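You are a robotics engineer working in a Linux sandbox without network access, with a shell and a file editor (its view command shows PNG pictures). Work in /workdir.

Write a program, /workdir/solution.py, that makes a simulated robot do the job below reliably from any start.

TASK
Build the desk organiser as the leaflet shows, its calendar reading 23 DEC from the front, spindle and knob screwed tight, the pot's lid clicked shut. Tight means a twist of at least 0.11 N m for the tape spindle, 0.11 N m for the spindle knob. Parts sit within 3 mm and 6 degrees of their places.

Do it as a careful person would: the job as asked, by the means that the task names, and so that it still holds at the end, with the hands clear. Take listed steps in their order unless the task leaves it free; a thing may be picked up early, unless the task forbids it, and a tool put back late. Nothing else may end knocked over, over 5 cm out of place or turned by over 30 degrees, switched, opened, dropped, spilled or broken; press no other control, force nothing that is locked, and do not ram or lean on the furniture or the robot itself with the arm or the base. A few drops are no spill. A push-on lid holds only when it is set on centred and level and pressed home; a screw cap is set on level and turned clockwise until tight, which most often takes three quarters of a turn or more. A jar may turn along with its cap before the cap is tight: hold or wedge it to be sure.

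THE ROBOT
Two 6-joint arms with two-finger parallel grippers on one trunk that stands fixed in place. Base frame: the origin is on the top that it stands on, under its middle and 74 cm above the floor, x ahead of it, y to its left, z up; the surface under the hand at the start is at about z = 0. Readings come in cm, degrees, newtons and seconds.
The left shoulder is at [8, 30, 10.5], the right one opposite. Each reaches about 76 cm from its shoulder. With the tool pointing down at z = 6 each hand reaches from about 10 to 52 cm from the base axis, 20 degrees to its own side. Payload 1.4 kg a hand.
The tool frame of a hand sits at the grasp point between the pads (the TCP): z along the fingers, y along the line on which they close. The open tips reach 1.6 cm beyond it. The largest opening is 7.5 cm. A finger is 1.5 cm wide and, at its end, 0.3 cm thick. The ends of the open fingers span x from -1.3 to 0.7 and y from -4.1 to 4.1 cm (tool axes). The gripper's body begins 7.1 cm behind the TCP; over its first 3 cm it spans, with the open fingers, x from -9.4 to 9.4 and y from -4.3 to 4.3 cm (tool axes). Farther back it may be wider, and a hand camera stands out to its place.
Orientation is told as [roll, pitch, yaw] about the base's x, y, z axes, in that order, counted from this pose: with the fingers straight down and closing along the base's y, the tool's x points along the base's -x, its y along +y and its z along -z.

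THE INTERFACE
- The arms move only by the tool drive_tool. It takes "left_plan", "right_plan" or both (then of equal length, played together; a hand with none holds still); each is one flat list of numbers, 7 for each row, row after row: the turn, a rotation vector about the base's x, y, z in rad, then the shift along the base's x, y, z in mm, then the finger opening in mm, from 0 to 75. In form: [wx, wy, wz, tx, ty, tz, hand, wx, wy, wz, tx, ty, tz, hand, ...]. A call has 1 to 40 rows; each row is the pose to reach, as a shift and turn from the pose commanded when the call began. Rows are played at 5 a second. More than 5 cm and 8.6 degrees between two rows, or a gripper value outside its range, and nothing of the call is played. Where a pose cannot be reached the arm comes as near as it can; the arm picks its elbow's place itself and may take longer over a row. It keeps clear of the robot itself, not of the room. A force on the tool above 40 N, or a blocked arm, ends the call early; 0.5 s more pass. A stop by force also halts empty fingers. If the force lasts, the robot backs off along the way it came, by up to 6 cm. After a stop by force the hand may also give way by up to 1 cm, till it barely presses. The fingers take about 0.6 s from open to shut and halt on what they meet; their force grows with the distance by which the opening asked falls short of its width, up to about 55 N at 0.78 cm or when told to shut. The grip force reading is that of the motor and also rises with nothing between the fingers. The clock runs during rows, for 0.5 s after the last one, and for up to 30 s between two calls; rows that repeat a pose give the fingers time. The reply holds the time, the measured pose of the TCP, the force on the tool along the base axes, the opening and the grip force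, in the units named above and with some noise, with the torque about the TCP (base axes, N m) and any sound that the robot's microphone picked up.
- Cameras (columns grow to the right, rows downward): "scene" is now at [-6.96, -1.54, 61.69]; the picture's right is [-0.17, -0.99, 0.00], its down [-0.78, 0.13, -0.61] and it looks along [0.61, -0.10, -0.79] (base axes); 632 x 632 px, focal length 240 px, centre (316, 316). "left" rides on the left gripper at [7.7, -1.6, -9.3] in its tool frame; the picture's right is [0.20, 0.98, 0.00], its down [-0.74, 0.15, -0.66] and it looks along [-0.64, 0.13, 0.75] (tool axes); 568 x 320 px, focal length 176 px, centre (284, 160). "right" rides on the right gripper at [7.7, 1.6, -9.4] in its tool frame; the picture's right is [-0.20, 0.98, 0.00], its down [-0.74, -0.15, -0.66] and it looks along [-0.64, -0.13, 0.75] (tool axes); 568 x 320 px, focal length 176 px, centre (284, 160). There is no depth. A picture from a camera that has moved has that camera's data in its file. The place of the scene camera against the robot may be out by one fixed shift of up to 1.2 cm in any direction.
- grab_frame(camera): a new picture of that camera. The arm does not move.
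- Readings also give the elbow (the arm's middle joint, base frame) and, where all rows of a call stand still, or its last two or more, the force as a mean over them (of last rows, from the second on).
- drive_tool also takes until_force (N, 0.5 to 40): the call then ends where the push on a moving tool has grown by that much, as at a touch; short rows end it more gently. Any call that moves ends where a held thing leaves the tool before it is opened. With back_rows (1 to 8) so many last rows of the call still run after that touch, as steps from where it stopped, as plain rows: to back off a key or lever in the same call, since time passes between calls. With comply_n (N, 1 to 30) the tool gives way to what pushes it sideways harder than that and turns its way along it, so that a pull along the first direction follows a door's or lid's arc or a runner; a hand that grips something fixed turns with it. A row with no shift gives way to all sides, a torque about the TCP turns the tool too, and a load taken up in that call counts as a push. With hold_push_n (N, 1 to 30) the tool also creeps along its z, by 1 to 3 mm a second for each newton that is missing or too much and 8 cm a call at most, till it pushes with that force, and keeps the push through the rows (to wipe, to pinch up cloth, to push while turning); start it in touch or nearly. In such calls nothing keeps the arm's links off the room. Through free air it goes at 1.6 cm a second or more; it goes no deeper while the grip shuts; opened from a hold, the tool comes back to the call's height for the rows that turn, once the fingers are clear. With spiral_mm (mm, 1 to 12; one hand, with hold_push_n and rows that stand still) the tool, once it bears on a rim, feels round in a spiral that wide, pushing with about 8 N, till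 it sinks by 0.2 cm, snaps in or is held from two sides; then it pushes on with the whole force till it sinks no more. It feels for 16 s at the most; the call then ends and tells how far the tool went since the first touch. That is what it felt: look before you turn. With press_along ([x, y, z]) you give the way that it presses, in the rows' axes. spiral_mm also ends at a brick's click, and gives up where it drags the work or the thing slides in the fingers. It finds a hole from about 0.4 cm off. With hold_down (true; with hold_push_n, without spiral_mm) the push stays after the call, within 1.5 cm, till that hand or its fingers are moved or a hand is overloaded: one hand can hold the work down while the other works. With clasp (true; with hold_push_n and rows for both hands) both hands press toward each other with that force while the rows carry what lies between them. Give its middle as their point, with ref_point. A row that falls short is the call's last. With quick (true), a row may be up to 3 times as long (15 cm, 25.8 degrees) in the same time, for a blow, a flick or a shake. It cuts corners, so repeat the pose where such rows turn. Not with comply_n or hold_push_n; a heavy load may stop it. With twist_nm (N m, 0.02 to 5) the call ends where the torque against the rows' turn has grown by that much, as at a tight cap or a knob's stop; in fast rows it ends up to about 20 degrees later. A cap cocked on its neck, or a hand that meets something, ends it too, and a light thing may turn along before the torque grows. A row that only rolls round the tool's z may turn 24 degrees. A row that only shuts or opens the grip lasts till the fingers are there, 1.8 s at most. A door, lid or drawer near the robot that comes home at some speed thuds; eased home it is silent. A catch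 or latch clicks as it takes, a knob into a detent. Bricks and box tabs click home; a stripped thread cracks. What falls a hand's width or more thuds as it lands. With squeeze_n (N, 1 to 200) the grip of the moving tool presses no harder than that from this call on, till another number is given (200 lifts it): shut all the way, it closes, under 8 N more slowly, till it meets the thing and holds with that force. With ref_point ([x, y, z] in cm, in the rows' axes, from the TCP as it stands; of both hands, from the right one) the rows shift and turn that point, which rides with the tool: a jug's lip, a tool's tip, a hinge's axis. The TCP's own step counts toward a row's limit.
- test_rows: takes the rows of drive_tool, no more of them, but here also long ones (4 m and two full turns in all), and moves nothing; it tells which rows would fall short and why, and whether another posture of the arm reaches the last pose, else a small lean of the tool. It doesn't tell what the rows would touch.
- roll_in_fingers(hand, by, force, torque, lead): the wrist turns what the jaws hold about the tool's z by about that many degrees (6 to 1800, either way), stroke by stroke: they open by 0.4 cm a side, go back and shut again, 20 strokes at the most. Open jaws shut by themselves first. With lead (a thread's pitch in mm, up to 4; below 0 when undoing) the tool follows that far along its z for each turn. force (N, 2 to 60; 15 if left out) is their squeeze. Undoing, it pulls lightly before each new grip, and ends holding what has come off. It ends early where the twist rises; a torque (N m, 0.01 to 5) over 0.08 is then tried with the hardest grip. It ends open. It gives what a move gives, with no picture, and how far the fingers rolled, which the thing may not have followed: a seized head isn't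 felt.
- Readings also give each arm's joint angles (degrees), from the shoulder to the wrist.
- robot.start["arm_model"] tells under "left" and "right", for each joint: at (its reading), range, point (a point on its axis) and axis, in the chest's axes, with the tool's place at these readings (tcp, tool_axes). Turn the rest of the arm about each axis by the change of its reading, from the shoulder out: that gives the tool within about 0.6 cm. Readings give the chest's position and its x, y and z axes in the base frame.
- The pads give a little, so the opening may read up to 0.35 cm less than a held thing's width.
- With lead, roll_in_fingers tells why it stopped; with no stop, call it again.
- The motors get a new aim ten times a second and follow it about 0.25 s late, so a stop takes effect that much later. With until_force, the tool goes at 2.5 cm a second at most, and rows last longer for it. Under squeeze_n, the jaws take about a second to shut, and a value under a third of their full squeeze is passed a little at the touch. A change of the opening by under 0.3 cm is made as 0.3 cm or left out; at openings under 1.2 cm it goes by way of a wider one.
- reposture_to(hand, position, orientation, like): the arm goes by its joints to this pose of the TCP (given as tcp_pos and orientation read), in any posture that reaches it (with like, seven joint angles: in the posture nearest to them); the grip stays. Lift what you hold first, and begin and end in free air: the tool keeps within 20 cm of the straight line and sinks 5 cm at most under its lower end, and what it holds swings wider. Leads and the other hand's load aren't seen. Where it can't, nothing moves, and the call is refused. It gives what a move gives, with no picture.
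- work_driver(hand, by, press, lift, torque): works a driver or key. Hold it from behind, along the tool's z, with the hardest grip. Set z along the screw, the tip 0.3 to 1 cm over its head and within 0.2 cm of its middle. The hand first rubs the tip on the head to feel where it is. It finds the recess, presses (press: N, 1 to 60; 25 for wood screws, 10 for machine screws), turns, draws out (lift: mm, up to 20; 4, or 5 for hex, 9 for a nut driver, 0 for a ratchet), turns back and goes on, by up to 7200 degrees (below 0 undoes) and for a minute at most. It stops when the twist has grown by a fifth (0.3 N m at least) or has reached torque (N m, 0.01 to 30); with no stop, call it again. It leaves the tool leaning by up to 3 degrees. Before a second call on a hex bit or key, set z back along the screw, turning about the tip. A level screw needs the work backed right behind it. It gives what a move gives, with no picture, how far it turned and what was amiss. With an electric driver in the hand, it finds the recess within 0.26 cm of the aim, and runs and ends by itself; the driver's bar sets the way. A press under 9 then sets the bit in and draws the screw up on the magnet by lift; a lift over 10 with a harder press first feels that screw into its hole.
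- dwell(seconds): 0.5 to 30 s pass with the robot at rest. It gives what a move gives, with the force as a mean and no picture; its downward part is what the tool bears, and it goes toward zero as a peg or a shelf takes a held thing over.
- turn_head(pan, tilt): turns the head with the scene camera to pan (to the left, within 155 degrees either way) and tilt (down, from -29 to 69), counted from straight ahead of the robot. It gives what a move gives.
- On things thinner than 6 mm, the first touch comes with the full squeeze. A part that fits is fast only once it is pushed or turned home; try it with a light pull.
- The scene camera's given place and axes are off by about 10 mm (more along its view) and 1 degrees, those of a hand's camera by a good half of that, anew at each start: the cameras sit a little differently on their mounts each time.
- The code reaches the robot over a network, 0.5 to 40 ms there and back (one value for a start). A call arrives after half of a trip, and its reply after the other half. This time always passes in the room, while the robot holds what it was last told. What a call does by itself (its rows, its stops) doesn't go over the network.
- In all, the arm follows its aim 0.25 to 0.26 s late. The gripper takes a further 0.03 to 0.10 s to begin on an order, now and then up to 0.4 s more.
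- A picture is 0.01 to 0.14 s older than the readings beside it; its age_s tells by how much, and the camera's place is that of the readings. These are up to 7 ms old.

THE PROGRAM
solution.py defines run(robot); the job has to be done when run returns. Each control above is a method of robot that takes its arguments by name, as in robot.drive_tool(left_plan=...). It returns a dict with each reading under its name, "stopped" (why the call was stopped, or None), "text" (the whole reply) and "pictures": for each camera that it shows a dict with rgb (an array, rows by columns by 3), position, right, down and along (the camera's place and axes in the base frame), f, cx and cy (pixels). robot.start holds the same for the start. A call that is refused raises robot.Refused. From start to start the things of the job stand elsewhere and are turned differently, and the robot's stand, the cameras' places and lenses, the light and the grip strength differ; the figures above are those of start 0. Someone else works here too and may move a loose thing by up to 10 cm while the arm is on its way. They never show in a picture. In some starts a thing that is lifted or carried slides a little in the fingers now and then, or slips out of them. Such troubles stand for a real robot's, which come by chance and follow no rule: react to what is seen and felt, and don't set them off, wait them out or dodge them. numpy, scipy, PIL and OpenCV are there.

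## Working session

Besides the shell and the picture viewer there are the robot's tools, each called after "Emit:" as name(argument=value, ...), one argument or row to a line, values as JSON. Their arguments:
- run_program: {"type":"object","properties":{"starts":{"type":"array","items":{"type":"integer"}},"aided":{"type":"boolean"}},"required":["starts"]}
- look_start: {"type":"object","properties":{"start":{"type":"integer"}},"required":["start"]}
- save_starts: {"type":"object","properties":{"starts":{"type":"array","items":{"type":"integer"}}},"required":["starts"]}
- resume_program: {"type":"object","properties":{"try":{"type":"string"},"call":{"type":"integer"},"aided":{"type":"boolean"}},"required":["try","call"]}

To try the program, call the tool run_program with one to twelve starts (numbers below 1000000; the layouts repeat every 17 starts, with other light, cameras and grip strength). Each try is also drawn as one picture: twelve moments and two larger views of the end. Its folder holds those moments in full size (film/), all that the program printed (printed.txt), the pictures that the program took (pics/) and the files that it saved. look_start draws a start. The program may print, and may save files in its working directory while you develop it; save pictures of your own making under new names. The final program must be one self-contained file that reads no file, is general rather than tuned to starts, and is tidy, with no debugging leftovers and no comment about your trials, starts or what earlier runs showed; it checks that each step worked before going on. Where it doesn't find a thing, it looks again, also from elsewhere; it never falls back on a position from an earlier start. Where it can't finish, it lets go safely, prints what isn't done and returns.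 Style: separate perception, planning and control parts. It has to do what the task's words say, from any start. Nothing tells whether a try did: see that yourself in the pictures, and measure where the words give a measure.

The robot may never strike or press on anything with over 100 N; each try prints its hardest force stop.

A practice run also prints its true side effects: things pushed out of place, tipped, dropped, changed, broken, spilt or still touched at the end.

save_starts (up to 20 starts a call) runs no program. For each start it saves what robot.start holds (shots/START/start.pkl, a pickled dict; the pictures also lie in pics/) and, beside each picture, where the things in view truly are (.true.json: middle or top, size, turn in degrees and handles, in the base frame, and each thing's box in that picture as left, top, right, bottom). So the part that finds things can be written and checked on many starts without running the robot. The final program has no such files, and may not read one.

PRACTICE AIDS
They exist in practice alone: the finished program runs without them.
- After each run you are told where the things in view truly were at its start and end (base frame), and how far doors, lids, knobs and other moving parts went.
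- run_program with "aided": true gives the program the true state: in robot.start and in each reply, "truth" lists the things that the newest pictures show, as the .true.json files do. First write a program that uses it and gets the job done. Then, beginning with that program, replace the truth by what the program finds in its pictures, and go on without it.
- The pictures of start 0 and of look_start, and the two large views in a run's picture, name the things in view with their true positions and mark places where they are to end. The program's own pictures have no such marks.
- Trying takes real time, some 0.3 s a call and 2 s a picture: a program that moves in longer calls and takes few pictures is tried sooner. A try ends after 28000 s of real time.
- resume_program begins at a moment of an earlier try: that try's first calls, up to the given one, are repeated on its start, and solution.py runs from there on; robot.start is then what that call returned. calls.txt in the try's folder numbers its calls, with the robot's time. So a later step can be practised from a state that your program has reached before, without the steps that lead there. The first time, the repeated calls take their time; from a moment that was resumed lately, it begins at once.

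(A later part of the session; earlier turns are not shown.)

```bash
cd /workdir && cat src/30_vision.py src/35_belief.py
```

```text
# ---------------------------------------------------------------------------
# Perception: pictures, and fitting a shape to the edges in a picture
# ---------------------------------------------------------------------------

# Hue and its tolerance, then the ranges of saturation and of brightness (the table is 1).
COLOURS = {
    "teal": (180, 17, 0.33, 1.1, 0.05, 1.4),
    "orange": (23, 10, 0.6, 1.1, 0.2, 1.8),
    "yellow": (47, 10, 0.55, 1.1, 0.15, 1.6),
    "pink": (333, 17, 0.25, 0.8, 0.2, 1.7),
    "green": (144, 16, 0.33, 1.1, 0.12, 1.2),
    "blue": (234, 15, 0.35, 1.1, 0.12, 1.3),
    "white": (0, 180, -0.1, 0.17, 0.3, 2.0),
    "brown": (10, 16, 0.1, 0.66, 0.08, 0.66),
    "wood": (32, 7, 0.22, 0.64, 0.2, 1.6),
    "metal": (0, 180, -0.1, 0.24, 0.1, 2.0),
    "black": (0, 180, -0.1, 0.4, -0.1, 0.36),
}


def ramp(value, width):
    return np.clip(0.5 + value / width, 0, 1)


class View:
    """One picture, balanced so that the table is white. The methods take points in the camera's axes."""

    def __init__(self, camera, picture, white=None):
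        self.camera = camera
        self.rgb = picture["rgb"]
        self.focal = picture["f"]
        self.centre = np.array([picture["cx"], picture["cy"]]) - 0.5
        self.white = self.find_white(white)
        self.balanced = (self.rgb / self.white).astype(np.float32)
        self.linear = self.balanced ** 1.5
        self.hsv = cv2.cvtColor(cv2.GaussianBlur(self.balanced, (0, 0), 0.7), cv2.COLOR_RGB2HSV)
        self.matches = {}

    def find_white(self, earlier):
        pixels = self.rgb[::4, ::4].reshape(-1, 3).astype(float) + 1
        tinted = pixels if earlier is None else pixels / unit(earlier)
        pale = pixels[tinted.min(1) > (0.78 if earlier is None else 0.86) * tinted.max(1)]
        if len(pale) < 200:
            return np.full(3, 190.0) if earlier is None else earlier
        white = np.median(pale[pale.sum(1) >= np.percentile(pale.sum(1), 75)], axis=0)
        return white if earlier is None else unit(unit(white) + 2 * unit(earlier)) * norm(white)

    def match(self, colour):
        """How well each pixel fits a colour, from 0 to 1."""
        if colour == "print" and colour not in self.matches:
            grey = self.balanced.mean(2)
            busy = cv2.GaussianBlur(abs(grey - cv2.medianBlur(grey, 5)) / (grey + 0.3), (0, 0), 2)
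            self.matches[colour] = ramp(busy - 0.012, 0.012)
        if colour not in self.matches:
            hue, spread, pale, rich, dark, bright = COLOURS[colour]
            h, s, v = cv2.split(self.hsv)
            fit = ramp(spread + 3 * (spread == 180) - abs(wrap(h - hue, 360)), 6)
            fit *= ramp(s - pale, 0.1) * ramp(rich - s, 0.1) * ramp(v - dark, 0.06) * ramp(bright - v, 0.15)
            self.matches[colour] = fit.astype(np.float32)
        return self.matches[colour]

    def project(self, points):
        return points[..., :2] / np.maximum(points[..., 2:], 0.5) * self.focal + self.centre

    def shows(self, points, border=3):
        pixel, (rows, columns) = self.project(points), self.rgb.shape[:2]
        return ((points[..., 2] > 1.5) & (pixel.min(-1) > border)
                & (pixel[..., 0] < columns - 1 - border) & (pixel[..., 1] < rows - 1 - border))

    def hull(self, points):
        """The outline of some points, in sixteenths of a pixel."""
        return cv2.convexHull(np.rint(16 * self.project(points)).astype(np.int32))

    def fill(self, colour, corners, covered):
        """How well a colour fills the outline of some corners and is absent round it."""
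        hull = self.hull(corners)
        x, y, columns, rows = np.array(cv2.boundingRect(hull)) // 16
        ring = max(2, min(columns, rows) // 6)
        low = np.maximum((x - ring, y - ring), 0)
        window = np.s_[low[1]:max(y + rows + ring + 2, 0), low[0]:max(x + columns + ring + 2, 0)]
        free, match = ~covered[window], self.match(colour)[window]
        if not free.any():
            return 0.0
        marks = np.zeros(free.shape, np.uint8)
        cv2.polylines(marks, [hull - 16 * low], True, 1, 2 * int(ring), shift=4)
        cv2.fillConvexPoly(marks, hull - 16 * low, 2, shift=4)
        inside, around = match[free & (marks == 2)], match[free & (marks == 1)]
        area = cv2.contourArea(hull) / 256 + 1
        return (inside.sum() / (0.6 * len(inside) + 0.4 * area)
                - 0.8 * around.sum() / (len(around) + 1) * min(1, len(inside) / area))

    @staticmethod
    def sample(image, pixels):
        return cv2.remap(image, pixels.astype(np.float32), None, cv2.INTER_LINEAR, borderMode=cv2.BORDER_REPLICATE)


def hidden(points, blockers):
    """Which points (camera axes) lie behind the blockers: (solid, its pose, margin)."""
    mask = np.zeros(len(points), bool)
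    rays = unit(points)
    for solid, place, margin in blockers:
        centre = apply(place, solid.centre)
        near = ~mask & (norm(centre) ** 2 - (rays @ centre) ** 2 < (solid.radius + margin + 0.3) ** 2)
        if near.any():
            back = inverse(place)
            mask[near] = solid.hides(back[:3, 3], apply(back, points[near]), margin)
    return mask


class EdgeProbe:
    """The edges of a shape that a camera should see, and the picture's evidence across each."""

    STEP = 0.5
    BLOOM = 0.2

    def __init__(self, view, shape, place, up, blockers):
        rows = shape.edges
        points = apply(place, rows[:, :3])
        tangent, face_a, face_b = (rows[:, i:i + 3] @ place[:3, :3].T for i in (3, 6, 9))
        rays = unit(points)
        facing_a, facing_b = -(rays * face_a).sum(1), -(rays * face_b).sum(1)
        both = np.minimum(facing_a, facing_b) > 0
        kind = np.where(both, rows[:, 13], rows[:, 12])
        keep = (np.maximum(facing_a, facing_b) > 0) & (kind != UNSEEN)
        keep &= ~both | (np.minimum(facing_a, facing_b) > 0.12)
        facing = max(rows[keep, 14].sum(), 1e-6)
        keep &= view.shows(points)
        keep[keep] = ~hidden(points[keep], blockers + [(s, place, -0.03) for s in shape.solids])
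        self.share = rows[keep, 14].sum() / facing

        rise = (face_a - face_b) @ up
        outward = np.where(both[:, None], (face_b - face_a) * np.where(rise < 0, -1, 1)[:, None], face_a + face_b)
        plane = np.cross(tangent, rays)
        plane *= np.sign((plane * outward).sum(1))[:, None]
        spacing = rows[:, 14] * np.linalg.norm(plane, axis=1) * view.focal / np.maximum(points[:, 2], 1)
        keep &= np.diff(np.floor(np.cumsum(np.minimum(spacing, 1) * keep)), prepend=0) > 0

        self.view, self.shape = view, shape
        self.local = rows[keep, :3]
        self.normal = unit(plane[keep, :2])
        self.outline = kind[keep] == OUTLINE
        self.either_way = (both & (abs(rise) < 0.5))[keep]
        self.length = np.clip(spacing[keep], 1, 3)

    def slopes(self, place):
        """How each edge moves across itself, in pixels, as the shape is nudged."""
        points = apply(place, self.local)
        depth = points[:, 2:]
        pull = np.c_[self.normal / depth, -(self.normal * points[:, :2]).sum(1, keepdims=True) / depth ** 2]
        pull = pull @ place[:3, :3] * self.view.focal
        return np.c_[pull, np.cross(self.local, pull)]

    def read(self, place, reach):
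        """Offsets across the edges, and for each the edge strength, its likeness and its sign."""
        view = self.view
        offsets = np.arange(-reach - 2, reach + 2.01, self.STEP)
        line = view.project(apply(place, self.local))[:, None] + offsets[:, None] * self.normal[:, None]
        along = (self.normal[:, ::-1] * [1, -1])[:, None]
        colour = sum(view.sample(view.linear, line + k * along) for k in (-1, 0, 1)) / 3
        match = view.sample(view.match(self.shape.colour), line)
        change = colour[:, 5:-3] - colour[:, 3:-5]
        level = (colour[:, 6:-2] + colour[:, 2:-6]).mean(2) + 0.12
        darkening = -change.mean(2)
        shade = np.where(self.either_way[:, None], abs(darkening), np.maximum(darkening, -0.5 * darkening))
        strength = np.where(self.outline[:, None], np.sqrt((change ** 2).mean(2)), shade)
        inside, outside = match[:, :-8], match[:, 8:]
        likeness = np.where(self.outline[:, None], (0.2 + 0.8 * inside) * (1 - 0.4 * outside),
                            0.2 + 0.8 * np.maximum(inside, outside))
        return offsets[4:-4], strength, np.tanh(strength / level / 0.06) * likeness, np.tanh(4 * darkening / level)

    def nearest(self, place, spread):
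        """The best edge near each sample: its offset and how convincing it is."""
        offsets, strength, likeness, darkening = self.read(place, math.ceil(2 * spread + 1))
        left, middle, right = strength[:, :-2], strength[:, 1:-1], strength[:, 2:]
        merit = ((middle > left) & (middle >= right)) * likeness[:, 1:-1]
        rank = merit * np.sqrt(middle) * np.exp(-0.5 * (offsets[1:-1] / spread) ** 2)
        at = np.arange(len(merit)), rank.argmax(1)
        curve = np.minimum(left[at] - 2 * middle[at] + right[at], -1e-9)
        fine = np.clip(0.5 * (left[at] - right[at]) / curve, -0.5, 0.5) * self.STEP
        return offsets[1:-1][at[1]] + fine - self.BLOOM * darkening[:, 1:-1][at], merit[at]

    def best_step(self, place, covariance, random):
        """A coarse search among the nudges that the covariance allows."""
        slopes = self.slopes(place)
        spread = np.sqrt(((slopes @ covariance) * slopes).sum(1))
        offsets, _, likeness, _ = self.read(place, int(np.clip(3 * np.median(spread), 4, 40)))
        few = np.unique(np.linspace(0, len(slopes) - 1, 250).astype(int))
        slopes, likeness = slopes[few], np.pad(likeness[few], ((0, 0), (1, 1)))
        weights = np.linalg.inv(covariance + 1e-12 * np.eye(6))
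        mean, scatter = np.zeros(6), covariance * 1.5
        for count in (2500, 800, 500, 400, 300, 300):
            blur = max(0.25 * math.sqrt(np.median(((slopes @ scatter) * slopes).sum(1))), 0.5) / self.STEP
            field = ndimage.gaussian_filter1d(likeness, blur, axis=1, mode="constant")
            field[:, [0, -1]] = 0
            steps = mean + random.standard_normal((count, 6)) @ np.linalg.cholesky(scatter + 1e-12 * np.eye(6)).T
            columns = np.rint((steps @ slopes.T - offsets[0]) / self.STEP).astype(int) + 1
            score = field[np.arange(len(few)), np.clip(columns, 0, field.shape[1] - 1)] @ self.length[few]
            score *= np.exp(-0.004 * ((steps @ weights) * steps).sum(1))
            best = steps[np.argsort(-score)[:30]]
            mean, scatter = best.mean(0), 1.2 * np.cov(best.T) + 0.08 * scatter
        return mean


class Fit:
    """A shape fitted to one picture, starting from an expected pose and its covariance."""

    def __init__(self, view, shape, expected, covariance, up, blockers):
        self.place, self.step = expected, np.zeros(6)
        self.information, self.wish = np.zeros((6, 6)), np.zeros(6)
        self.quality = self.length = self.share = self.surprise = 0.0
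        random = np.random.default_rng(0)
        for share in (1, 0.1, 0.01):
            probe = EdgeProbe(view, shape, self.place, up, blockers)
            if probe.length.sum() < 15:
                return
            slopes = probe.slopes(self.place)
            if np.median(((slopes @ covariance) * slopes).sum(1)) * share < 1:
                break
            self.step = self.step + probe.best_step(self.place, covariance * share, random)
            self.place = nudged(expected, self.step)
        for spread in (2.5, 1.5, 1.0, 1.0):
            if spread > 1:
                probe = EdgeProbe(view, shape, self.place, up, blockers)
            if probe.length.sum() < 15:
                return
            self.refine(probe, spread, expected, covariance)
        self.probe = probe

    def refine(self, probe, spread, expected, covariance):
        offset, merit = probe.nearest(self.place, spread)
        slopes = probe.slopes(self.place)
        offset = offset + slopes @ self.step
        slopes = np.c_[slopes, probe.outline]
        swell = 0.0
        for _ in range(3):
            self.misses = offset - slopes @ np.r_[self.step, swell]
            weight = merit * probe.length / (1 + (self.misses / (0.5 * spread)) ** 2) ** 2
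            weight *= min(0.7, 250 / max(weight.sum(), 1e-6))
            normal, right = slopes.T @ (slopes * weight[:, None]), slopes.T @ (weight * offset)
            stiffness = normal[6, 6] + 1 / 0.15 ** 2
            self.information = normal[:6, :6] - np.outer(normal[6, :6], normal[6, :6]) / stiffness
            self.wish = right[:6] - normal[6, :6] * right[6] / stiffness
            pull = np.linalg.solve(np.eye(6) + self.information @ covariance, self.wish)
            self.step = covariance @ pull
            self.surprise = float(self.step @ pull)
            swell = (right[6] - normal[6, :6] @ self.step) / stiffness
        self.place = nudged(expected, self.step)
        self.agrees = (abs(self.misses) < 0.8) & (merit > 0.12)
        self.length, self.share = float(probe.length.sum()), probe.share
        self.quality = float(probe.length @ self.agrees) / self.length
# ---------------------------------------------------------------------------
# Perception: one Kalman filter over the arms' errors, the cameras and the things
# ---------------------------------------------------------------------------


def doubt(level, height, tilt, spin, place=None):
    """A pose covariance from spreads in cm and degrees; with a place, in that pose's own axes."""
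    covariance = np.diag([level, level, height, tilt * DEG, tilt * DEG, spin * DEG]) ** 2
    if place is None:
        return covariance
    turn = np.kron(np.eye(2), place[:3, :3])
    return turn.T @ covariance @ turn


class Belief:
    """The joint covariance of all estimates."""

    def __init__(self):
        self.covariance = np.zeros((0, 0))
        self.members = []

    def enrol(self, member, covariance):
        size = len(self.covariance)
        at = slice(size, size + len(covariance))
        self.covariance = np.pad(self.covariance, (0, len(covariance)))
        self.covariance[at, at] = covariance
        self.members.append(member)
        return at

    def blank(self):
        return np.zeros((6, len(self.covariance)))

    def spread(self, slopes):
        return slopes @ self.covariance @ slopes.T

    def fade(self, at, keep, covariance):
        """Keeps a share of what is known about one estimate, and adds new doubt."""
        self.covariance[at] *= np.reshape(keep, (-1, 1))
        self.covariance[:, at] *= keep
        self.covariance[at, at] += covariance

    def redefine(self, at, slopes):
        rows = slopes @ self.covariance
        self.covariance[at], self.covariance[:, at] = rows, rows.T
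        self.covariance[at, at] = rows @ slopes.T

    def absorb(self, slopes, information, wish):
        """Takes in a measurement of a pose, given in information form."""
        cross = self.covariance @ slopes.T
        gain = cross @ np.linalg.inv(np.eye(6) + information @ slopes @ cross)
        self.covariance -= gain @ information @ cross.T
        self.covariance = (self.covariance + self.covariance.T) / 2
        step = gain @ wish
        for member in self.members:
            member.correct(step[member.at])


class Frame:
    """An estimated pose, given in the axes of a parent frame or of the table."""

    def __init__(self, belief, local, covariance, parent=None):
        self.belief, self.local, self.parent = belief, local, parent
        self.at = belief.enrol(self, covariance)

    @property
    def pose(self):
        return self.local if self.parent is None else self.parent.pose @ self.local

    def correct(self, step):
        self.local = nudged(self.local, step)

    def slopes(self):
        slopes = self.belief.blank() if self.parent is None else adjoint(inverse(self.local)) @ self.parent.slopes()
        slopes[:, self.at] += np.eye(6)
        return slopes

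    def attach(self, parent):
        """From now on the frame moves with another parent."""
        local, slopes = (self.pose, self.slopes()) if parent is None else relation(parent, self)
        self.belief.redefine(self.at, slopes)
        self.local, self.parent = local, parent

    def loosen(self, covariance):
        self.belief.fade(self.at, 1.0, covariance)

    def restart(self, local, covariance, parent=None):
        self.local, self.parent = local, parent
        self.belief.fade(self.at, 0.0, covariance)


def relation(observer, frame):
    """The pose of a frame in an observer's axes, and its slopes."""
    local = inverse(observer.pose) @ frame.pose
    return local, frame.slopes() - adjoint(inverse(local)) @ observer.slopes()


class Hand:
    """Where the fingers truly are: the motors' readings, plus the joints' offsets, their sag
    under gravity and their slack, on a foot that may stand a little askew."""

    OFFSET = np.array([1.0, 1.0, 1.0, 2.5, 2.5, 2.5]) * DEG
    SAG = np.array([0.0, 0.05, 0.03, 0.7, 1.0, 0.2]) * DEG
    SAG_DOUBT = np.array([0.0, 0.05, 0.05, 0.5, 0.6, 0.4]) * DEG
    SLACK = np.array([0.14, 0.05, 0.06, 0.1, 0.1, 0.1]) * DEG
    FOOT = np.array([0.7, 0.7, 0.4, 0.7 * DEG, 0.7 * DEG, 0.3 * DEG])
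    MASSES = np.array([1.5, 1.0, 0.4, 0.4, 0.7])

    def __init__(self, belief, chain, reading):
        self.belief, self.chain = belief, chain
        self.errors = np.r_[np.zeros(6), self.SAG, np.zeros(12)]
        self.at = belief.enrol(self, np.diag(np.r_[self.OFFSET, self.SAG_DOUBT, self.SLACK, self.FOOT]) ** 2)
        self.slack = slice(self.at.start + 12, self.at.start + 18)
        self.opening, self.finger_fits = WIDEST, 0
        self.read(chain.solve(reading))

    def load(self, joints):
        """The torque of the arm's weight on each joint, in N m."""
        points, axes, tool = self.chain.frames(joints)
        ends = np.stack([points[..., 4, :], tool[..., :3, :] @ (-3.5, 0, -8, 1)], -2)
        centres = np.concatenate([(points[..., 1:4, :] + points[..., 2:5, :]) / 2, ends], -2)
        carried = np.triu(np.ones((6, 5)), -1) * self.MASSES
        levers = carried @ centres - carried.sum(1, keepdims=True) * points
        return (np.cross(levers, -0.098 * Z) * axes).sum(-1)

    def bend(self, load):
        return self.errors[:6] + self.errors[6:12] * load + self.errors[12:18]

    def read(self, joints):
        self.joints, self.torques = joints, self.load(joints)
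        self.correct(0.0)

    def follow(self, joints):
        """New readings; the farther a joint went, the less is known of its slack."""
        keep = np.exp(-0.03 - (abs(joints - self.joints) + 0.1 * abs(joints - self.joints).max()) / DEG)
        self.errors[12:18] *= keep
        self.belief.fade(self.slack, keep, np.diag(self.SLACK ** 2 * (1 - keep ** 2)))
        self.read(joints)

    def strain(self):
        """A push on the tool bends the arm by an amount that is not known."""
        self.belief.fade(self.slack, 1.0, np.diag((self.SLACK + np.array([0.1, 0.1, 0.1, 0.3, 0.3, 0.2]) * DEG) ** 2))

    def correct(self, step):
        self.errors = self.errors + step
        foot = pose(self.chain.foot)
        self.stand = nudged(foot, self.errors[18:]) @ inverse(foot)
        points, axes, tool = self.chain.frames(self.joints + self.bend(self.torques))
        self.points, self.axes = apply(self.stand, points), axes @ self.stand[:3, :3].T
        self.pose = self.stand @ tool

    def slopes(self):
        turn = self.pose[:3, :3]
        joints = np.c_[np.cross(self.axes, self.pose[:3, 3] - self.points) @ turn, self.axes @ turn].T
        foot = adjoint(inverse(self.pose) @ self.stand @ pose(self.chain.foot))
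        slopes = self.belief.blank()
        slopes[:, self.at] = np.c_[joints, joints * self.torques, joints, foot]
        return slopes

    def joints_for(self, tool):
        """The readings at which the fingers truly have this pose."""
        joints = self.chain.solve(inverse(self.stand) @ tool)
        return joints - self.bend(self.load(joints - self.errors[:6]))

    def frames_at(self, joints):
        """Where the joints and the fingers truly are at these readings."""
        points, _, tool = self.chain.frames(joints + self.bend(self.load(joints)))
        return apply(self.stand, points), self.stand @ tool
```

```bash
cd /workdir && cat src/40_world.py
```

```text
# ---------------------------------------------------------------------------
# Perception: finding the things and keeping track of them
# ---------------------------------------------------------------------------

SIDES = ("left", "right")
WORK_AREA = ((8, 58), (-72, 46))
LINKS = [prism(circle(5.0, sides=8), -4, length + 4) for length in (10.7, 26.4, 25.2, 7.4)]
POST = prism(circle(6.5, sides=8), 0, 70)


def tool_reading(reply, side):
    turn = Rotation.from_euler("xyz", reply[f"{side}_orientation"], degrees=True).as_matrix()
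    return pose(reply[f"{side}_tcp_pos"], turn @ TOOL_DOWN)


def camera_reading(picture):
    left, _, right = np.linalg.svd(np.c_[picture["right"], picture["down"], picture["along"]])
    return pose(picture["position"], left @ right)


def grid_points(xs, ys, step):
    return np.mgrid[xs[0]:xs[1]:step, ys[0]:ys[1]:step].reshape(2, -1).T


class Thing(Frame):
    """A piece of the kit in the world. It has a pose only while it is known."""

    def __init__(self, belief, kind):
        super().__init__(belief, np.eye(4), np.zeros((6, 6)))
        self.kind, self.name, self.shape = kind, kind.name, kind.shape
        self.fixture = kind.seat is None
        self.known = self.sure = self.was_sure = self.seated = self.strayed = False
        self.misses = 0
        self.seen = -1
        self.turn, self.votes = 0, np.zeros(len(kind.turns))

    def found(self, place, covariance):
        self.restart(place, covariance)
        self.known, self.sure, self.seated, self.misses = True, False, False, 0
        self.turn, self.votes = 0, -0.2 * np.array([turn[2, 2] < 0.5 for turn in self.kind.turns])

    def lose(self):
        self.attach(None)
        self.known = self.sure = self.seated = False

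    def doubted(self):
        """Several looks have not settled the matter: any attitude may be the true one."""
        self.strayed = True
        if self.known and not self.sure:
            self.lose()

    def play(self, grasp, slide, across, cant, swing):
        """The covariance of the part between the pads, from spreads in cm and degrees."""
        slopes = adjoint(grasp) * [slide, across, slide, cant * DEG, swing * DEG, cant * DEG]
        slopes[5] *= not self.kind.round
        return slopes @ slopes.T

    def placed_solids(self):
        place = self.pose
        return [(solid, place) for solid in self.shape.solids]

    @property
    def legible(self):
        """Whether it is settled which way round the thing lies."""
        return len(self.votes) == 1 or np.diff(np.sort(self.votes))[-1] > 0.6

    def read_prints(self, view, place, blockers):
        """Lets each face in view vote on which way round the thing lies."""
        kind, half = self.kind, self.shape.size / 2
        first = place @ pose(rotation=kind.turns[self.turn].T)
        for name, (normal, right, up) in FACES.items():
            sizes = abs(right) @ half - 0.1, abs(up) @ half - 0.1
            across, along = np.mgrid[-sizes[0]:sizes[0]:0.15, -sizes[1]:sizes[1]:0.15].reshape(2, -1, 1)
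            local = normal * half + across * right + along * up
            if kind.round:
                local = local[np.hypot(local[:, 0], local[:, 1]) < half[0] - 0.05]
            points = apply(first, local)
            if not len(points) or not view.shows(points).all():
                continue
            sharpness = -unit(points.mean(0)) @ first[:3, :3] @ normal * view.focal / points[:, 2].mean()
            clear = ~hidden(points, blockers)
            if sharpness < 2 or clear.mean() < 0.8:
                continue
            seen = view.sample(view.balanced, view.project(points[None, clear]))[0] + 0.05
            seen = seen.max(1) / seen.max(1).mean() if kind.round else seen.min(1) / seen.min(1).mean()
            self.votes += min(1, (sharpness / 4.5) ** 2) * np.array(
                [self.likeness(seen, local[clear] @ turn, normal @ turn) for turn in kind.turns])
        best = int(self.votes.argmax())
        if best != self.turn:
            change = kind.turns[self.turn].T @ kind.turns[best]
            slopes = self.belief.blank()
            slopes[:, self.at] = np.kron(np.eye(2), change.T)
            self.belief.redefine(self.at, slopes)
            self.local, self.turn = self.local @ pose(rotation=change), best

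    def likeness(self, seen, local, normal):
        name, (_, right, up) = max(FACES.items(), key=lambda face: face[1][0] @ normal)
        if name not in self.kind.prints:
            return 0.8 * math.exp(-(seen.std() / 0.2) ** 2)
        at = 39.5 + np.array([-local @ up, local @ right]) / PRINT_GRAIN
        expected = ndimage.map_coordinates(self.kind.prints[name], at, order=1)
        trend, both = np.c_[local @ up, local @ right, np.ones(len(local))], np.c_[seen, expected]
        seen, expected = (both - trend @ np.linalg.lstsq(trend, both)[0]).T
        return -math.log(1.02 - max(0.0, seen @ expected / (norm(expected) * norm(seen) + 1e-9)) ** 2)


class World:
    """What is known of the hands, the cameras and the things on the table."""

    def __init__(self, start):
        self.belief = Belief()
        self.hands, self.mounts, self.cameras, self.whites = {}, {}, {}, {}
        for side in SIDES:
            reading = tool_reading(start, side)
            self.hands[side] = Hand(self.belief, Chain(start["arm_model"][side]["point"][0]), reading)
            self.mounts[side] = inverse(reading) @ camera_reading(start["pictures"][side])
            self.cameras[side] = Frame(self.belief, self.mounts[side], doubt(0.6, 0.6, 0.5, 0.5), self.hands[side])
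        self.cameras["scene"] = Frame(self.belief, camera_reading(start["pictures"]["scene"]), doubt(0.8, 1.3, 1, 1))
        self.things = {kind.name: Thing(self.belief, kind) for kind in FIXTURES + PARTS}
        self.base = self.things["base"]
        self.ground = np.insert(grid_points(*WORK_AREA, 3.0), 2, 2.5, axis=1)
        self.searched = np.zeros(len(self.ground))
        self.looks = 0

    def read(self, reply):
        for side, hand in self.hands.items():
            hand.follow(hand.chain.solve(tool_reading(reply, side)))
            hand.opening = reply[f"{side}_opening"]

    def grasped(self, part, hand, grasp):
        """The pads have centred the part between them, and it now moves with the hand."""
        grasp = nudged(grasp, difference(part.pose @ grasp, hand.pose) * [1, 0, 1, 0, 1, 0])
        part.restart(inverse(grasp), part.play(grasp, 0.08, 0.03, 0.7, 1.5), hand)
        part.seated = False

    def known(self):
        return [thing for thing in self.things.values() if thing.known]

    def missing(self):
        return [thing for thing in self.things.values() if not thing.known]

    def arm_solids(self, side):
        hand = self.hands[side]
        links = [(link, pose(start, rot_between(Z, end - start)))
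                 for link, start, end in zip(LINKS, hand.points, hand.points[1:])]
        return links + [(solid, hand.pose @ place) for solid, place in gripper_solids(hand.opening)]

    def floor(self, points):
        """The height of the table or board under each of some points."""
        heights = np.zeros(len(points))
        for thing in self.known():
            if thing.fixture and thing.name != "leaflet":
                local = apply(inverse(thing.pose), np.c_[points[:, :2], heights * 0])
                for solid in thing.shape.solids:
                    inside = (abs(local - solid.centre) < np.ptp(solid.corners, axis=0) / 2)[:, :2].all(1)
                    heights[inside] = np.maximum(heights[inside], solid.corners[:, 2].max())
        return heights

    def resting_doubt(self, thing, place, level, spin):
        """The covariance of a thing at rest; across a board's edge it may lean."""
        if thing.fixture:
            return doubt(level, 0.01, 0.5 if thing.name == "leaflet" else 0.02, spin, place)
        corners = apply(place, thing.shape.corners)
        around = corners + 0.8 * unit((corners - place[:3, 3]) * [1, 1, 0])
        floors = self.floor(np.vstack([around, place[:3, 3]]))
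        flat = abs(floors - corners[:, 2].min()).max() < 0.15
        covariance = doubt(level, 0.06 if flat else 0.4, 1.0 if flat else 9.0, spin, place)
        if thing.kind.round:
            covariance[5], covariance[:, 5] = 0, 0
        return covariance

    def hidden_share(self, side, tool, target, opening, without=None):
        """How much of the place round a point the hand's camera would not see from a tool pose."""
        back = inverse(tool @ self.cameras[side].local)
        solids = [(solid, tool @ place) for solid, place in gripper_solids(opening)]
        for thing in self.known():
            if thing is not without and not thing.fixture and norm((thing.pose[:3, 3] - target)[:2]) > 2:
                solids += thing.placed_solids()
        points = apply(back, target + np.c_[circle(1.8, sides=8), np.zeros(8)])
        return hidden(points, [(solid, back @ place, 0.0) for solid, place in solids]).mean()

    # Tracking

    def see(self, camera, picture):
        """Takes in one picture."""
        view = View(camera, picture, self.whites.get(camera))
        self.whites[camera] = view.white
        self.looks += 1
        if camera in SIDES:
            hand = self.hands[camera]
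            hand.follow(hand.chain.solve(camera_reading(picture) @ inverse(self.mounts[camera])))
            if hand.opening > 3.5 and hand.finger_fits < 8 and all(t.parent is not hand for t in self.known()):
                fit = self.fit(view, hand, finger_shape(hand.opening), [])
                if fit.quality > 0.8:
                    self.accept(view, hand, fit, 0.04, 0.1)
                    hand.finger_fits += 1
        for thing in sorted(self.known(), key=lambda t: (t is not self.base, not t.fixture, -t.seen)):
            self.track(view, thing)
        return view

    def blockers(self, view, thing):
        back = inverse(self.cameras[view.camera].pose)
        rows = [(solid, back @ place, 0.15) for side in SIDES for solid, place in self.arm_solids(side)]
        for other in self.known():
            if other is not thing:
                margin = -0.1 if other.fixture or other.seated else 0.05
                rows += [(solid, back @ place, margin) for solid, place in other.placed_solids()]
        return rows

    def fit(self, view, frame, shape, blockers, extra=0.0):
        camera = self.cameras[view.camera]
        expected, slopes = relation(camera, frame)
        covariance = self.belief.spread(slopes) + extra + doubt(0.02, 0.02, 0.05, 0.05)
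        return Fit(view, shape, expected, covariance, camera.pose[2, :3], blockers)

    def accept(self, view, frame, fit, shift_error, turn_error):
        """Takes in a fit, allowing for errors that its edges share."""
        _, slopes = relation(self.cameras[view.camera], frame)
        trust = np.linalg.inv(np.eye(6) + fit.information @ doubt(shift_error, shift_error, turn_error, turn_error))
        self.belief.absorb(slopes, trust @ fit.information, trust @ fit.wish)

    def confirm(self, view, thing, fit, blockers):
        error = norm(fit.place[:3, 3]) * (0.0006 if thing is self.base else 0.0012)
        error *= 4 if thing.name == "leaflet" else 1
        self.accept(view, thing, fit, error, error / thing.shape.radius / DEG * 1.5)
        thing.seen, thing.misses = self.looks, 0
        thing.sure |= view.camera in SIDES and fit.quality > 0.8 and fit.share > 0.45 and fit.length > 70
        thing.was_sure |= thing.sure
        if thing.kind.prints and not thing.seated:
            thing.read_prints(view, fit.place, blockers)

    def track(self, view, thing):
        """Follows a thing that should be in view; one that is plainly not there is lost."""
        place = inverse(self.cameras[view.camera].pose) @ thing.pose
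        if not view.shows(apply(place, thing.shape.edges[::8, :3])).any():
            return
        blockers = self.blockers(view, thing)
        fit = self.fit(view, thing, thing.shape, blockers)
        if fit.length < 40:
            return
        if fit.quality > 0.72:
            self.confirm(view, thing, fit, blockers)
        elif fit.share > 0.3:
            self.retrieve(view, thing, fit, blockers)

    def retrieve(self, view, thing, failed, blockers):
        """Tries whether a thing has only shifted a little."""
        if thing.fixture:
            shift = doubt(0.6, 0.05, 0.1, 2, thing.pose)
        else:
            shift = doubt(0.5, 0.4, 7, 0 if thing.kind.round else 8)
        fit = self.fit(view, thing, thing.shape, blockers, shift)
        if fit.quality > max(0.8, failed.quality + 0.15) and fit.share > 0.3:
            thing.loosen(shift)
            self.confirm(view, thing, fit, blockers)
        elif max(fit.quality, failed.quality) < 0.55 and failed.share > 0.5 and not isinstance(thing.parent, Hand):
            thing.misses += 2 if failed.length > 120 else 1
            if thing.misses >= (4 if thing.fixture or thing.seated else 2):
                thing.lose()

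    # Searching

    def search(self, view):
        """Looks in one picture for the things that are missing, the large ones first."""
        for thing in sorted(self.missing(), key=lambda t: (not t.fixture, t.name == "leaflet", -t.shape.radius)):
            if thing.fixture or all(other.known for other in self.things.values() if other.fixture):
                self.find(view, thing)
        points = apply(inverse(self.cameras[view.camera].pose), self.ground)
        clear = view.shows(points, 12)
        clear[clear] = ~hidden(points[clear], self.blockers(view, None))
        self.searched += clear * (view.focal / np.linalg.norm(points, axis=1) / 5) ** 2

    def likely_place(self, thing):
        """Where a missing thing was last seen, else the board on which it comes."""
        board = self.things[thing.kind.board]
        return thing.pose[:3, 3] if thing.was_sure else board.pose[:3, 3] if board.known else self.ground.mean(0)

    def cover(self, view, thing):
        """The pixels that something known already explains."""
        back = inverse(self.cameras[view.camera].pose)
        solids = self.arm_solids("left") + self.arm_solids("right")
        for other in self.known():
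            if thing.fixture or not other.fixture or other.name == "leaflet":
                solids += other.placed_solids()
        mask = np.zeros(view.rgb.shape[:2], np.uint8)
        for solid, place in solids:
            corners = apply(back @ place, solid.corners)
            if (corners[:, 2] > 1).mean() > 0.6:
                cv2.fillConvexPoly(mask, view.hull(corners), 1, shift=4)
        return mask > 0

    def attitudes(self, thing):
        """The places to try for a thing: rotations, each with its positions."""
        kind = thing.kind
        if thing.fixture:
            half = {"tray": (-72, -10), "rack": (5, 46)}.get(thing.name, (-35, 20))
            spots = grid_points((38, 62) if thing.name == "leaflet" else (15, 48), half, 1.5)
            yaws = np.arange(-174, 181, 6) if thing is self.base else np.arange(-30, 31, 6)
            return [(rot_z(yaw * DEG), np.c_[spots, np.zeros(len(spots))]) for yaw in yaws]
        spots = grid_points(*WORK_AREA, 0.4 if kind.key_colour == "metal" else 0.8)
        floors, rows = self.floor(spots), []
        for rest in kind.rests + kind.falls * thing.strayed:
            places = np.c_[spots, floors - (thing.shape.corners @ rest[2]).min()]
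            yaws = [0] if kind.round and rest is UPRIGHT else np.arange(0, kind.period, 15)
            rows += [(rot_z(yaw * DEG) @ rest, places) for yaw in yaws]
        if "divider" in thing.name:
            rack = self.things["rack"].pose
            slots = [(*at, RACK_SLOT_FLOOR + thing.shape.size[2] / 2) for at in RACK_SLOTS]
            rows.append((rack[:3, :3] @ rot_z(-90 * DEG), apply(rack, slots)))
        return rows

    def candidates(self, view, thing):
        """The few poses at which the thing's colour best fills its outline."""
        kind, back = thing.kind, inverse(self.cameras[view.camera].pose)
        covered = self.cover(view, thing)
        signs = (view.match(kind.key_colour) * ~covered).astype(np.float32)
        middle = kind.key_corners.mean(0)
        inner = middle + (kind.key_corners[np.linspace(0, len(kind.key_corners) - 1, 8).astype(int)] - middle) * 0.7
        outer = middle + (inner - middle) * 2.2
        rough = []
        for rotation, places in self.attitudes(thing):
            places = places[view.shows(apply(back, places + rotation @ middle))]
            for chunk in np.array_split(places, len(places) // 30000 + 1) if len(places) else ():
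                inside, outside = (view.sample(signs, view.project(apply(back, chunk[:, None] + points @ rotation.T)))
                                   for points in (inner, outer))
                scores = inside.mean(1) - 0.7 * outside.mean(1)
                rough += [(scores[i], pose(chunk[i], rotation)) for i in np.argsort(-scores)[:60] if scores[i] > 0.15]
        rough = [place for _, place in sorted(rough, key=lambda row: -row[0])[:400]]
        fills = [view.fill(kind.key_colour, apply(back @ place, kind.key_corners), covered) for place in rough]
        chosen = []
        for index in np.argsort(fills)[::-1]:
            if fills[index] < 0.25 or len(chosen) == 6:
                break
            gaps = [difference(rough[index], other) for other in chosen]
            near = [gap for gap in gaps if norm(gap[:3]) < 5]
            if len(near) < 3 and all(norm(gap[:3]) > 2 or norm(gap[3:]) > 0.5 for gap in near):
                chosen.append(rough[index])
        return chosen, covered

    def find(self, view, thing):
        places, covered = self.candidates(view, thing)
        blockers, best = self.blockers(view, thing), None
        for place in places:
            covariance = self.resting_doubt(thing, place, 1.2 if thing.fixture else 0.6, 4 if thing.fixture else 9)
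            thing.restart(place, covariance)
            fit = self.fit(view, thing, thing.shape, blockers)
            fill = view.fill(thing.kind.key_colour, apply(fit.place, thing.kind.key_corners), covered)
            merit = fit.quality + 0.5 * fill
            if fit.quality > 0.7 and fit.share > 0.4 and fill > 0.3 and (best is None or merit > best[0]):
                best = merit, place, covariance, fit
        if best:
            thing.found(best[1], best[2])
            self.confirm(view, thing, best[3], blockers)
```

```bash
cd /workdir && cat src/50_routes.py src/55_moves.py
```

```text
# ---------------------------------------------------------------------------
# Planning: free space, routes and viewpoints
# ---------------------------------------------------------------------------

ROOM = 1.6
TALLEST_PART = 10.5
# How far the gripper goes for a radian of each joint.
LEVERS = np.array([40, 35, 30, 24, 18, 12])
PARKED = {"left": hand_pose((26, 44, 17), 35 * DEG, 8 * DEG), "right": hand_pose((6, -56, 17), -90 * DEG, 8 * DEG)}


def padded(points, pad):
    return np.c_[points, np.full(len(points), pad)]


@functools.cache
def surface_of(solid, step):
    return solid.surface(step)


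def gripper_body(opening):
    """Points on the gripper, each with the padding that it needs."""
    fingers = [padded(surface_of(solid, 0.7 if solid.centre[2] > -2 else 1.3) + side * opening / 2 * Y, 0.0)
               for side, solid in FINGER_SOLIDS]
    return np.vstack(fingers + [padded(surface_of(solid, 2.4), 0.4) for solid in (RAIL, MOTOR, CAMERA_ARM)])


def loaded_body(opening, part, in_hand):
    load = [padded(apply(in_hand, surface_of(solid, 1.2)), 0.0) for solid in part.shape.solids]
    return np.vstack([gripper_body(opening)] + load)


class Space:
    """What one arm can run into. Each obstacle has the clearance that a grasp should keep from it."""

    def __init__(self, world, side, without=None):
        self.hand = world.hands[side]
        other = SIDES[1 - SIDES.index(side)]
        rows = [(solid, place, 1.0, ROOM) for solid, place in world.arm_solids(other) + [(POST, pose())]]
        for thing in world.known():
            if thing is not without and thing.parent is not self.hand:
                pad = 0.7 if thing.name == "leaflet" or not (thing.sure or thing.fixture) else 0.0
                wish = 0.3 if thing.fixture and not pad else 0.8 if thing.seated else ROOM
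                rows += [(solid, place, pad, wish) for solid, place in thing.placed_solids()]
        self.obstacles = [row[:3] for row in rows]
        self.wishes = np.array([0.3] + [row[3] for row in rows])
        self.blind = bool(world.missing())

    def gaps(self, joints, body):
        """For each posture, its height over the table and its distance from each obstacle."""
        points, tools = self.hand.frames_at(joints)
        shares = np.linspace(0.2, 1, 5)[:, None]
        links = [points[:, [i]] + shares * (points[:, [i + 1]] - points[:, [i]]) for i in (2, 3)]
        cloud = np.concatenate([apply_each(tools, body[:, :3])] + links, 1)
        pads = np.r_[body[:, 3], np.full(10, 4.5)]
        lowest = cloud[..., 2] - pads
        gaps = np.full((len(joints), len(self.obstacles) + 1), 2 * ROOM)
        gaps[:, 0] = lowest.min(1)
        low, high = (cloud - pads[:, None]).min(1), (cloud + pads[:, None]).max(1)
        for column, (solid, place, pad) in enumerate(self.obstacles, 1):
            corners = apply(place, solid.corners)
            least, most = corners.min(0) - 2 * ROOM - pad, corners.max(0) + 2 * ROOM + pad
            near = ((high > least) & (low < most)).all(1)
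            rows, columns = np.nonzero(near[:, None] & (lowest < most[2]))
            if len(rows):
                distances = solid.distance(apply(inverse(place), cloud[rows, columns])) - pads[columns] - pad
                np.minimum.at(gaps[:, column], rows, distances)
        return gaps

    def clearance(self, joints, body):
        """For each posture, its clearance and how little a route should like it."""
        gaps = self.gaps(joints, body)
        clearance = np.minimum(gaps.min(1), gaps[:, 0] - TALLEST_PART * self.blind)
        return clearance, 0.5 * np.maximum(2 * ROOM - clearance, 0) ** 2 + 0.3 * np.maximum(TALLEST_PART + ROOM - gaps[:, 0], 0)

    def waypoints(self, start, end, count, random):
        """Postures above and between two others; where the wrist can bend no farther, the tool leans outward."""
        chain = self.hand.chain
        shifts = random.normal(0, 0.4, (count, 3))
        shifts[:6], shifts[:, 2] = 0, 1
        shifts *= np.r_[1.5, 3, 5, 7, 10, 13, random.uniform(2, 16, count - 6)][:, None]
        a, b = (chain.solve(shifted(chain.forward(joints), shifts)) for joints in (start, end))
        middles = a + random.uniform(0, 1, (count, 6)) * (b - a)
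        middles += random.normal((0, -8, 4, 0, 0, 0), (5, 12, 12, 8, 8, 15), (count, 6)) * DEG
        return np.clip(np.vstack([a, b, middles]), chain.LOW + DEG, chain.HIGH - DEG)

    def route(self, start, end, body, count=24):
        """The postures and clearances along a safe way, or None. Legs are checked once they look best."""
        nodes = np.vstack([start, end, self.waypoints(start, end, count, np.random.default_rng(count))])
        clearance, dislike = self.clearance(nodes, body)

        def needed(joints):
            away = np.linalg.norm((joints[:, None] - nodes[:2]) * LEVERS, axis=2)
            return np.minimum((clearance[:2] - 0.15 + 0.1 * np.maximum(away - 8, 0)).min(1), ROOM)

        lengths = np.linalg.norm((nodes[:, None] - nodes) * LEVERS, axis=2)
        weights = np.where(clearance >= needed(nodes), 1 + dislike, math.inf)
        costs, legs = (lengths + 1e-6) * (weights[:, None] + weights) / 2 + 1, {}
        while len(legs) < 25 * count:
            _, before = dijkstra(costs, indices=0, return_predecessors=True)
            if before[1] < 0:
                break
            way = [(before[1], 1)]
            while way[0][0]:
                way.insert(0, (before[way[0][0]], way[0][0]))
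            if all(leg in legs for leg in way):
                return [np.concatenate(column) for column in zip(*(legs[leg] for leg in way))]
            for a, b in set(way) - set(legs):
                joints = np.linspace(nodes[a], nodes[b], 2 + int(lengths[a, b] / 1.5))
                gaps, dislikes = self.clearance(joints, body)
                legs[a, b] = joints, gaps
                costs[a, b] = lengths[a, b] * (1 + dislikes.mean()) + 1 if (gaps >= needed(joints)).all() else math.inf
        return self.route(start, end, body, 3 * count) if count < 70 else None


def reach_cost(hand, joints):
    margin = hand.chain.margin(joints)
    return np.where(margin > DEG, 3 * DEG / np.maximum(margin, DEG), math.inf)


def next_sight(world, busy):
    """The name of a thing that is still in doubt and the point to look at for it, or None twice."""
    here = world.hands[busy or "right"].pose[:3, 3]
    sights = [(thing.name, thing.pose[:3, 3]) for thing in world.known()
              if not (thing.fixture or thing.sure and thing.legible)]
    for thing in world.missing():
        near = np.exp(-0.5 * (np.linalg.norm(world.ground - world.likely_place(thing), axis=1) / 13) ** 2)
        chance = (near + 0.01) * np.exp(-world.searched) ** 0.7
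        spread = np.exp(-(np.linalg.norm(world.ground[:, None] - world.ground, axis=2) / 8) ** 2)
        sights.append((thing.name, world.ground[(spread @ chance).argmax()]))
    return min(sights, key=lambda sight: norm(sight[1] - here), default=(None, None))


def plan_view(world, target, earlier, busy):
    """An arm and its posture for a close look at a point, unlike the earlier camera places."""
    shapes = np.array(list(itertools.product(np.arange(-180, 180, 15) * DEG, (0, 5, 11), (4 * DEG, 14 * DEG, 28 * DEG))))
    yaws, backs, leans = shapes.T
    spots = target * [1, 1, 0] - backs[:, None] * (rot_z(yaws) @ X) + 15.5 * Z
    tools, options = hand_pose(spots, yaws, leans), []
    for side, hand in world.hands.items():
        joints = hand.joints_for(tools)
        cameras = tools @ world.cameras[side].local
        sight = target - cameras[:, :3, 3]
        costs = reach_cost(hand, joints) + np.linalg.norm(sight, axis=1) / 4 + 1.5 * (side != busy)
        costs += np.linalg.norm((joints - hand.joints) * LEVERS, axis=1) / 40
        costs += 8 * np.maximum(0.85 - (unit(sight) * cameras[:, :3, 2]).sum(1), 0)
        for place in earlier:
            costs += 6 * np.exp(-(np.linalg.norm(cameras[:, :3, 3] - place, axis=1) / 8) ** 2)
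        options += [(costs[i], side, joints[i], tools[i]) for i in np.argsort(costs)[:40] if costs[i] < math.inf]
    spaces, best = {side: Space(world, side) for side in SIDES}, (math.inf, None, None)
    for cost, side, joints, tool in sorted(options, key=lambda row: row[0]):
        if cost < best[0] and spaces[side].gaps(joints[None], gripper_body(WIDEST)).min() > ROOM:
            cost += 8 * world.hidden_share(side, tool, target, WIDEST)
            best = min(best, (cost, side, joints), key=lambda row: row[0])
    return best[1:]
# ---------------------------------------------------------------------------
# Planning: grasps, and the moves that bring a part to its seat
# ---------------------------------------------------------------------------

PICK_GAP, RELEASE_GAP = 0.7, 0.2
REGRASP_COST = 6.0
# grasp is the tool's pose in the part's axes. spot is the part's pose on the table, or None
# for its seat, where it is to be turned by spin.
Move = collections.namedtuple("Move", "side grasp width spin spot")


@functools.cache
def grasps_of(kind):
    """Tool poses in a part's axes, the width between the pads in each, and its cost."""
    rows = []
    for grip in kind.grips:
        first = X if grip.closing @ Z else -Z
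        for angle in np.arange(-180, 180, 7.5):
            along = rot(grip.closing * angle * DEG) @ first
            rotation = np.c_[np.cross(grip.closing, along), grip.closing, along]
            rows += [(pose(point - depth * along, rotation), grip.width, 0.4 * i + 0.8 * k)
                     for i, point in enumerate(grip.points) for k, depth in enumerate(grip.depths)
                     if abs(angle) <= grip.lean]
    return [np.array(column) for column in zip(*rows)]


def way_out(tool):
    """The most upward direction in which open fingers can leave what is between them."""
    return unit(Z - tool[:3, 1] * tool[2, 1])


def way_out_length(part, place, tool):
    """How far the open fingers have to go to be clear of the part."""
    top = apply(place, part.shape.corners)[:, 2].max()
    return max(top + 1.0 - apply(tool, 1.6 * Z)[2], 2.0)


def seat_pose(world, part):
    seat, carrier = world.base.pose @ part.kind.seat, world.things[part.kind.carrier]
    if carrier is not world.base:
        seat = shifted(seat, (carrier.pose - seat_pose(world, carrier))[:3, 3] * [1, 1, 0])
    return seat


def free_spots(world, part):
    """Poses in which the part could be put down on flat, open ground."""
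    points = grid_points((13, 46), (-62, 24), 3.0)
    radius = part.shape.radius
    around = world.floor((points[:, None] + circle(radius + 1, sides=12)).reshape(-1, 2)).reshape(len(points), -1)
    floors = world.floor(points)
    room = np.linalg.norm(points[:, None] - [hand.chain.foot[:2] for hand in world.hands.values()], axis=2).min(1) - 12
    for thing in world.known():
        if thing is not part and thing.name not in ("tray", "rack"):
            level = apply(inverse(thing.pose), np.c_[points, floors + 1])
            room = np.minimum(room, thing.shape.distance(level) - radius)
    merit = np.where((np.ptp(np.c_[around, floors], axis=1) < 0.1) & (room > 1.5), np.minimum(room, 7), -math.inf)
    merit -= 0.06 * sum(np.linalg.norm(points - place[:2, 3], axis=1) for place in (part.pose, seat_pose(world, part)))
    attitudes = []
    for rest, turn in itertools.product(part.kind.rests, [UPRIGHT] if part.kind.round else part.kind.turns):
        if abs(rest @ turn @ part.shape.size)[2] < 5 or part.kind.round:
            attitudes += [rot_z(yaw * DEG) @ rest @ turn for yaw in range(0, 360 if part.kind.round else part.kind.period, 15)]
    attitudes = np.reshape(attitudes, (-1, 3, 3))
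    heights = -(attitudes[:, 2] @ part.shape.corners.T).min(1)
    spots = []
    while len(spots) < 12 and merit.max() > -math.inf:
        best = merit.argmax()
        spots.append(pose(np.r_[points[best], floors[best]] + heights[:, None] * Z, attitudes))
        merit[np.linalg.norm(points - points[best], axis=1) < 7] = -math.inf
    return np.reshape(spots, (-1, 4, 4))


class MovePlanner:
    """Searches for the cheapest chain of picks and placings, with either arm, from where a part
    lies to its seat. Costs are rough at first, and are made exact only along the best chain."""

    def __init__(self, world, part):
        self.world, self.part, self.kind = world, part, part.kind
        self.grasps, self.widths, self.preferences = grasps_of(part.kind)
        self.spaces = {side: Space(world, side, part) for side in SIDES}
        self.places, self.roles = np.zeros((0, 4, 4)), np.zeros(0, str)
        self.costs, self.exact = np.zeros((0, 2 * len(self.grasps))), set()
        self.add(part.pose @ self.kind.spins, "source")
        self.add(seat_pose(world, part) @ self.kind.spins, "seat")

    def add(self, places, role):
        tools = places[:, None] @ self.grasps
        down, cant = -tools[..., 2, 2], abs(tools[..., 2, 1])
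        bottoms = (places[:, 2, :3] @ self.part.shape.corners.T).min(1) + places[:, 2, 3]
        lowest = (tools[..., 2, :] @ np.array([(0.7, 0, 1.6, 1), (-0.55, 0, 1.6, 1), (-9.2, 0, -6.3, 1)]).T).min(-1)
        fit = (down > 0.3) & (cant < 0.4) & (lowest > bottoms[:, None])
        if role == "seat" and self.kind.fastening:
            fit &= self.grasps[:, 2, 2] < -0.999
        costs = np.full((len(places), 2, len(self.grasps)), math.inf)
        for index, side in enumerate(SIDES):
            hand = self.world.hands[side]
            reach = reach_cost(hand, hand.joints_for(tools[fit]))
            costs[:, index][fit] = reach + (np.arccos(down[fit].clip(-1, 1)) / (25 * DEG)) ** 2 + 4 * cant[fit]
        costs += self.preferences / 2
        self.places, self.roles = np.concatenate([self.places, places]), np.r_[self.roles, [role] * len(places)]
        self.costs = np.vstack([self.costs, costs.reshape(-1, self.costs.shape[1])])

    def column(self, column):
        index, grasp = divmod(column, len(self.grasps))
        return SIDES[index], self.grasps[grasp], self.widths[grasp]

    def crowding(self, row, column):
        """The cost of what stands near the gripper on its way in and out."""
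        side, grasp, width = self.column(column)
        space, place, seat = self.spaces[side], self.places[row], self.roles[row] == "seat"
        tool = place @ grasp
        length = max(way_out_length(self.part, place, tool), seat * (self.kind.entry + 2.0))
        joints = space.hand.joints_for(shifted(tool, np.linspace(0, length, 6)[:, None] * way_out(tool)))
        opening = min(width + 2 * (RELEASE_GAP if seat else PICK_GAP), WIDEST)
        body = gripper_body(opening)
        gaps = space.gaps(joints, body).min(0)
        own = (self.part.shape.distance(apply(grasp, body[:, :3])) - body[:, 3]).min()
        if min(gaps.min(), own) < (0.0 if seat else 0.1) or space.hand.chain.margin(joints).min() < DEG / 2:
            return math.inf
        hidden_share = self.world.hidden_share(side, shifted(tool, length * Z), place[:3, 3], opening, self.part)
        return 0.6 * np.maximum(1 / (gaps + 0.05) - 1 / space.wishes, 0).sum() + 3 * hidden_share

    def cheapest(self):
        """The cost of the best chain by the present costs, and its links: from, column, to."""
        ahead, stages = np.where(self.roles == "seat", 0.0, math.inf), []
        for _ in range(3 if "spot" in self.roles else 1):
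            landing = self.costs + np.where(self.roles == "source", math.inf, ahead)[:, None]
            total = self.costs + landing.min(0) + REGRASP_COST
            stages.append((total.argmin(1), landing.argmin(0)))
            ahead = np.where(self.roles == "seat", 0.0, total.min(1))
        row = np.where(self.roles == "source", ahead, math.inf).argmin()
        cost, chain = ahead[row], []
        for columns, rows in reversed(stages):
            if cost < math.inf and self.roles[row] != "seat":
                chain.append((row, columns[row], rows[columns[row]]))
                row = chain[-1][2]
        return cost, chain

    def search(self, rounds):
        for _ in range(rounds):
            cost, chain = self.cheapest()
            rough = {(row, column) for start, column, end in chain for row in (start, end)} - self.exact
            if not rough:
                return cost, chain
            for entry in rough:
                self.costs[entry] += self.crowding(*entry)
            self.exact |= rough
        unchecked = np.ones(self.costs.shape, bool)
        unchecked[tuple(zip(*self.exact))] = False
        kept, self.costs = self.costs, np.where(unchecked, math.inf, self.costs)
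        best, self.costs = self.cheapest(), kept
        return best

    def first_move(self):
        """The move to make now, or None."""
        cost, chain = self.search(400)
        if cost > 2 * REGRASP_COST + 6:
            self.add(free_spots(self.world, self.part), "spot")
            cost, chain = self.search(300)
        if cost == math.inf:
            return None
        start, column, end = chain[0]
        side, grasp, width = self.column(column)
        spin = self.kind.spins[start]
        if self.roles[end] == "spot":
            return Move(side, spin @ grasp, width, None, self.places[end] @ inverse(spin))
        return Move(side, spin @ grasp, width, self.kind.spins[end - len(self.kind.spins)] @ inverse(spin), None)
```

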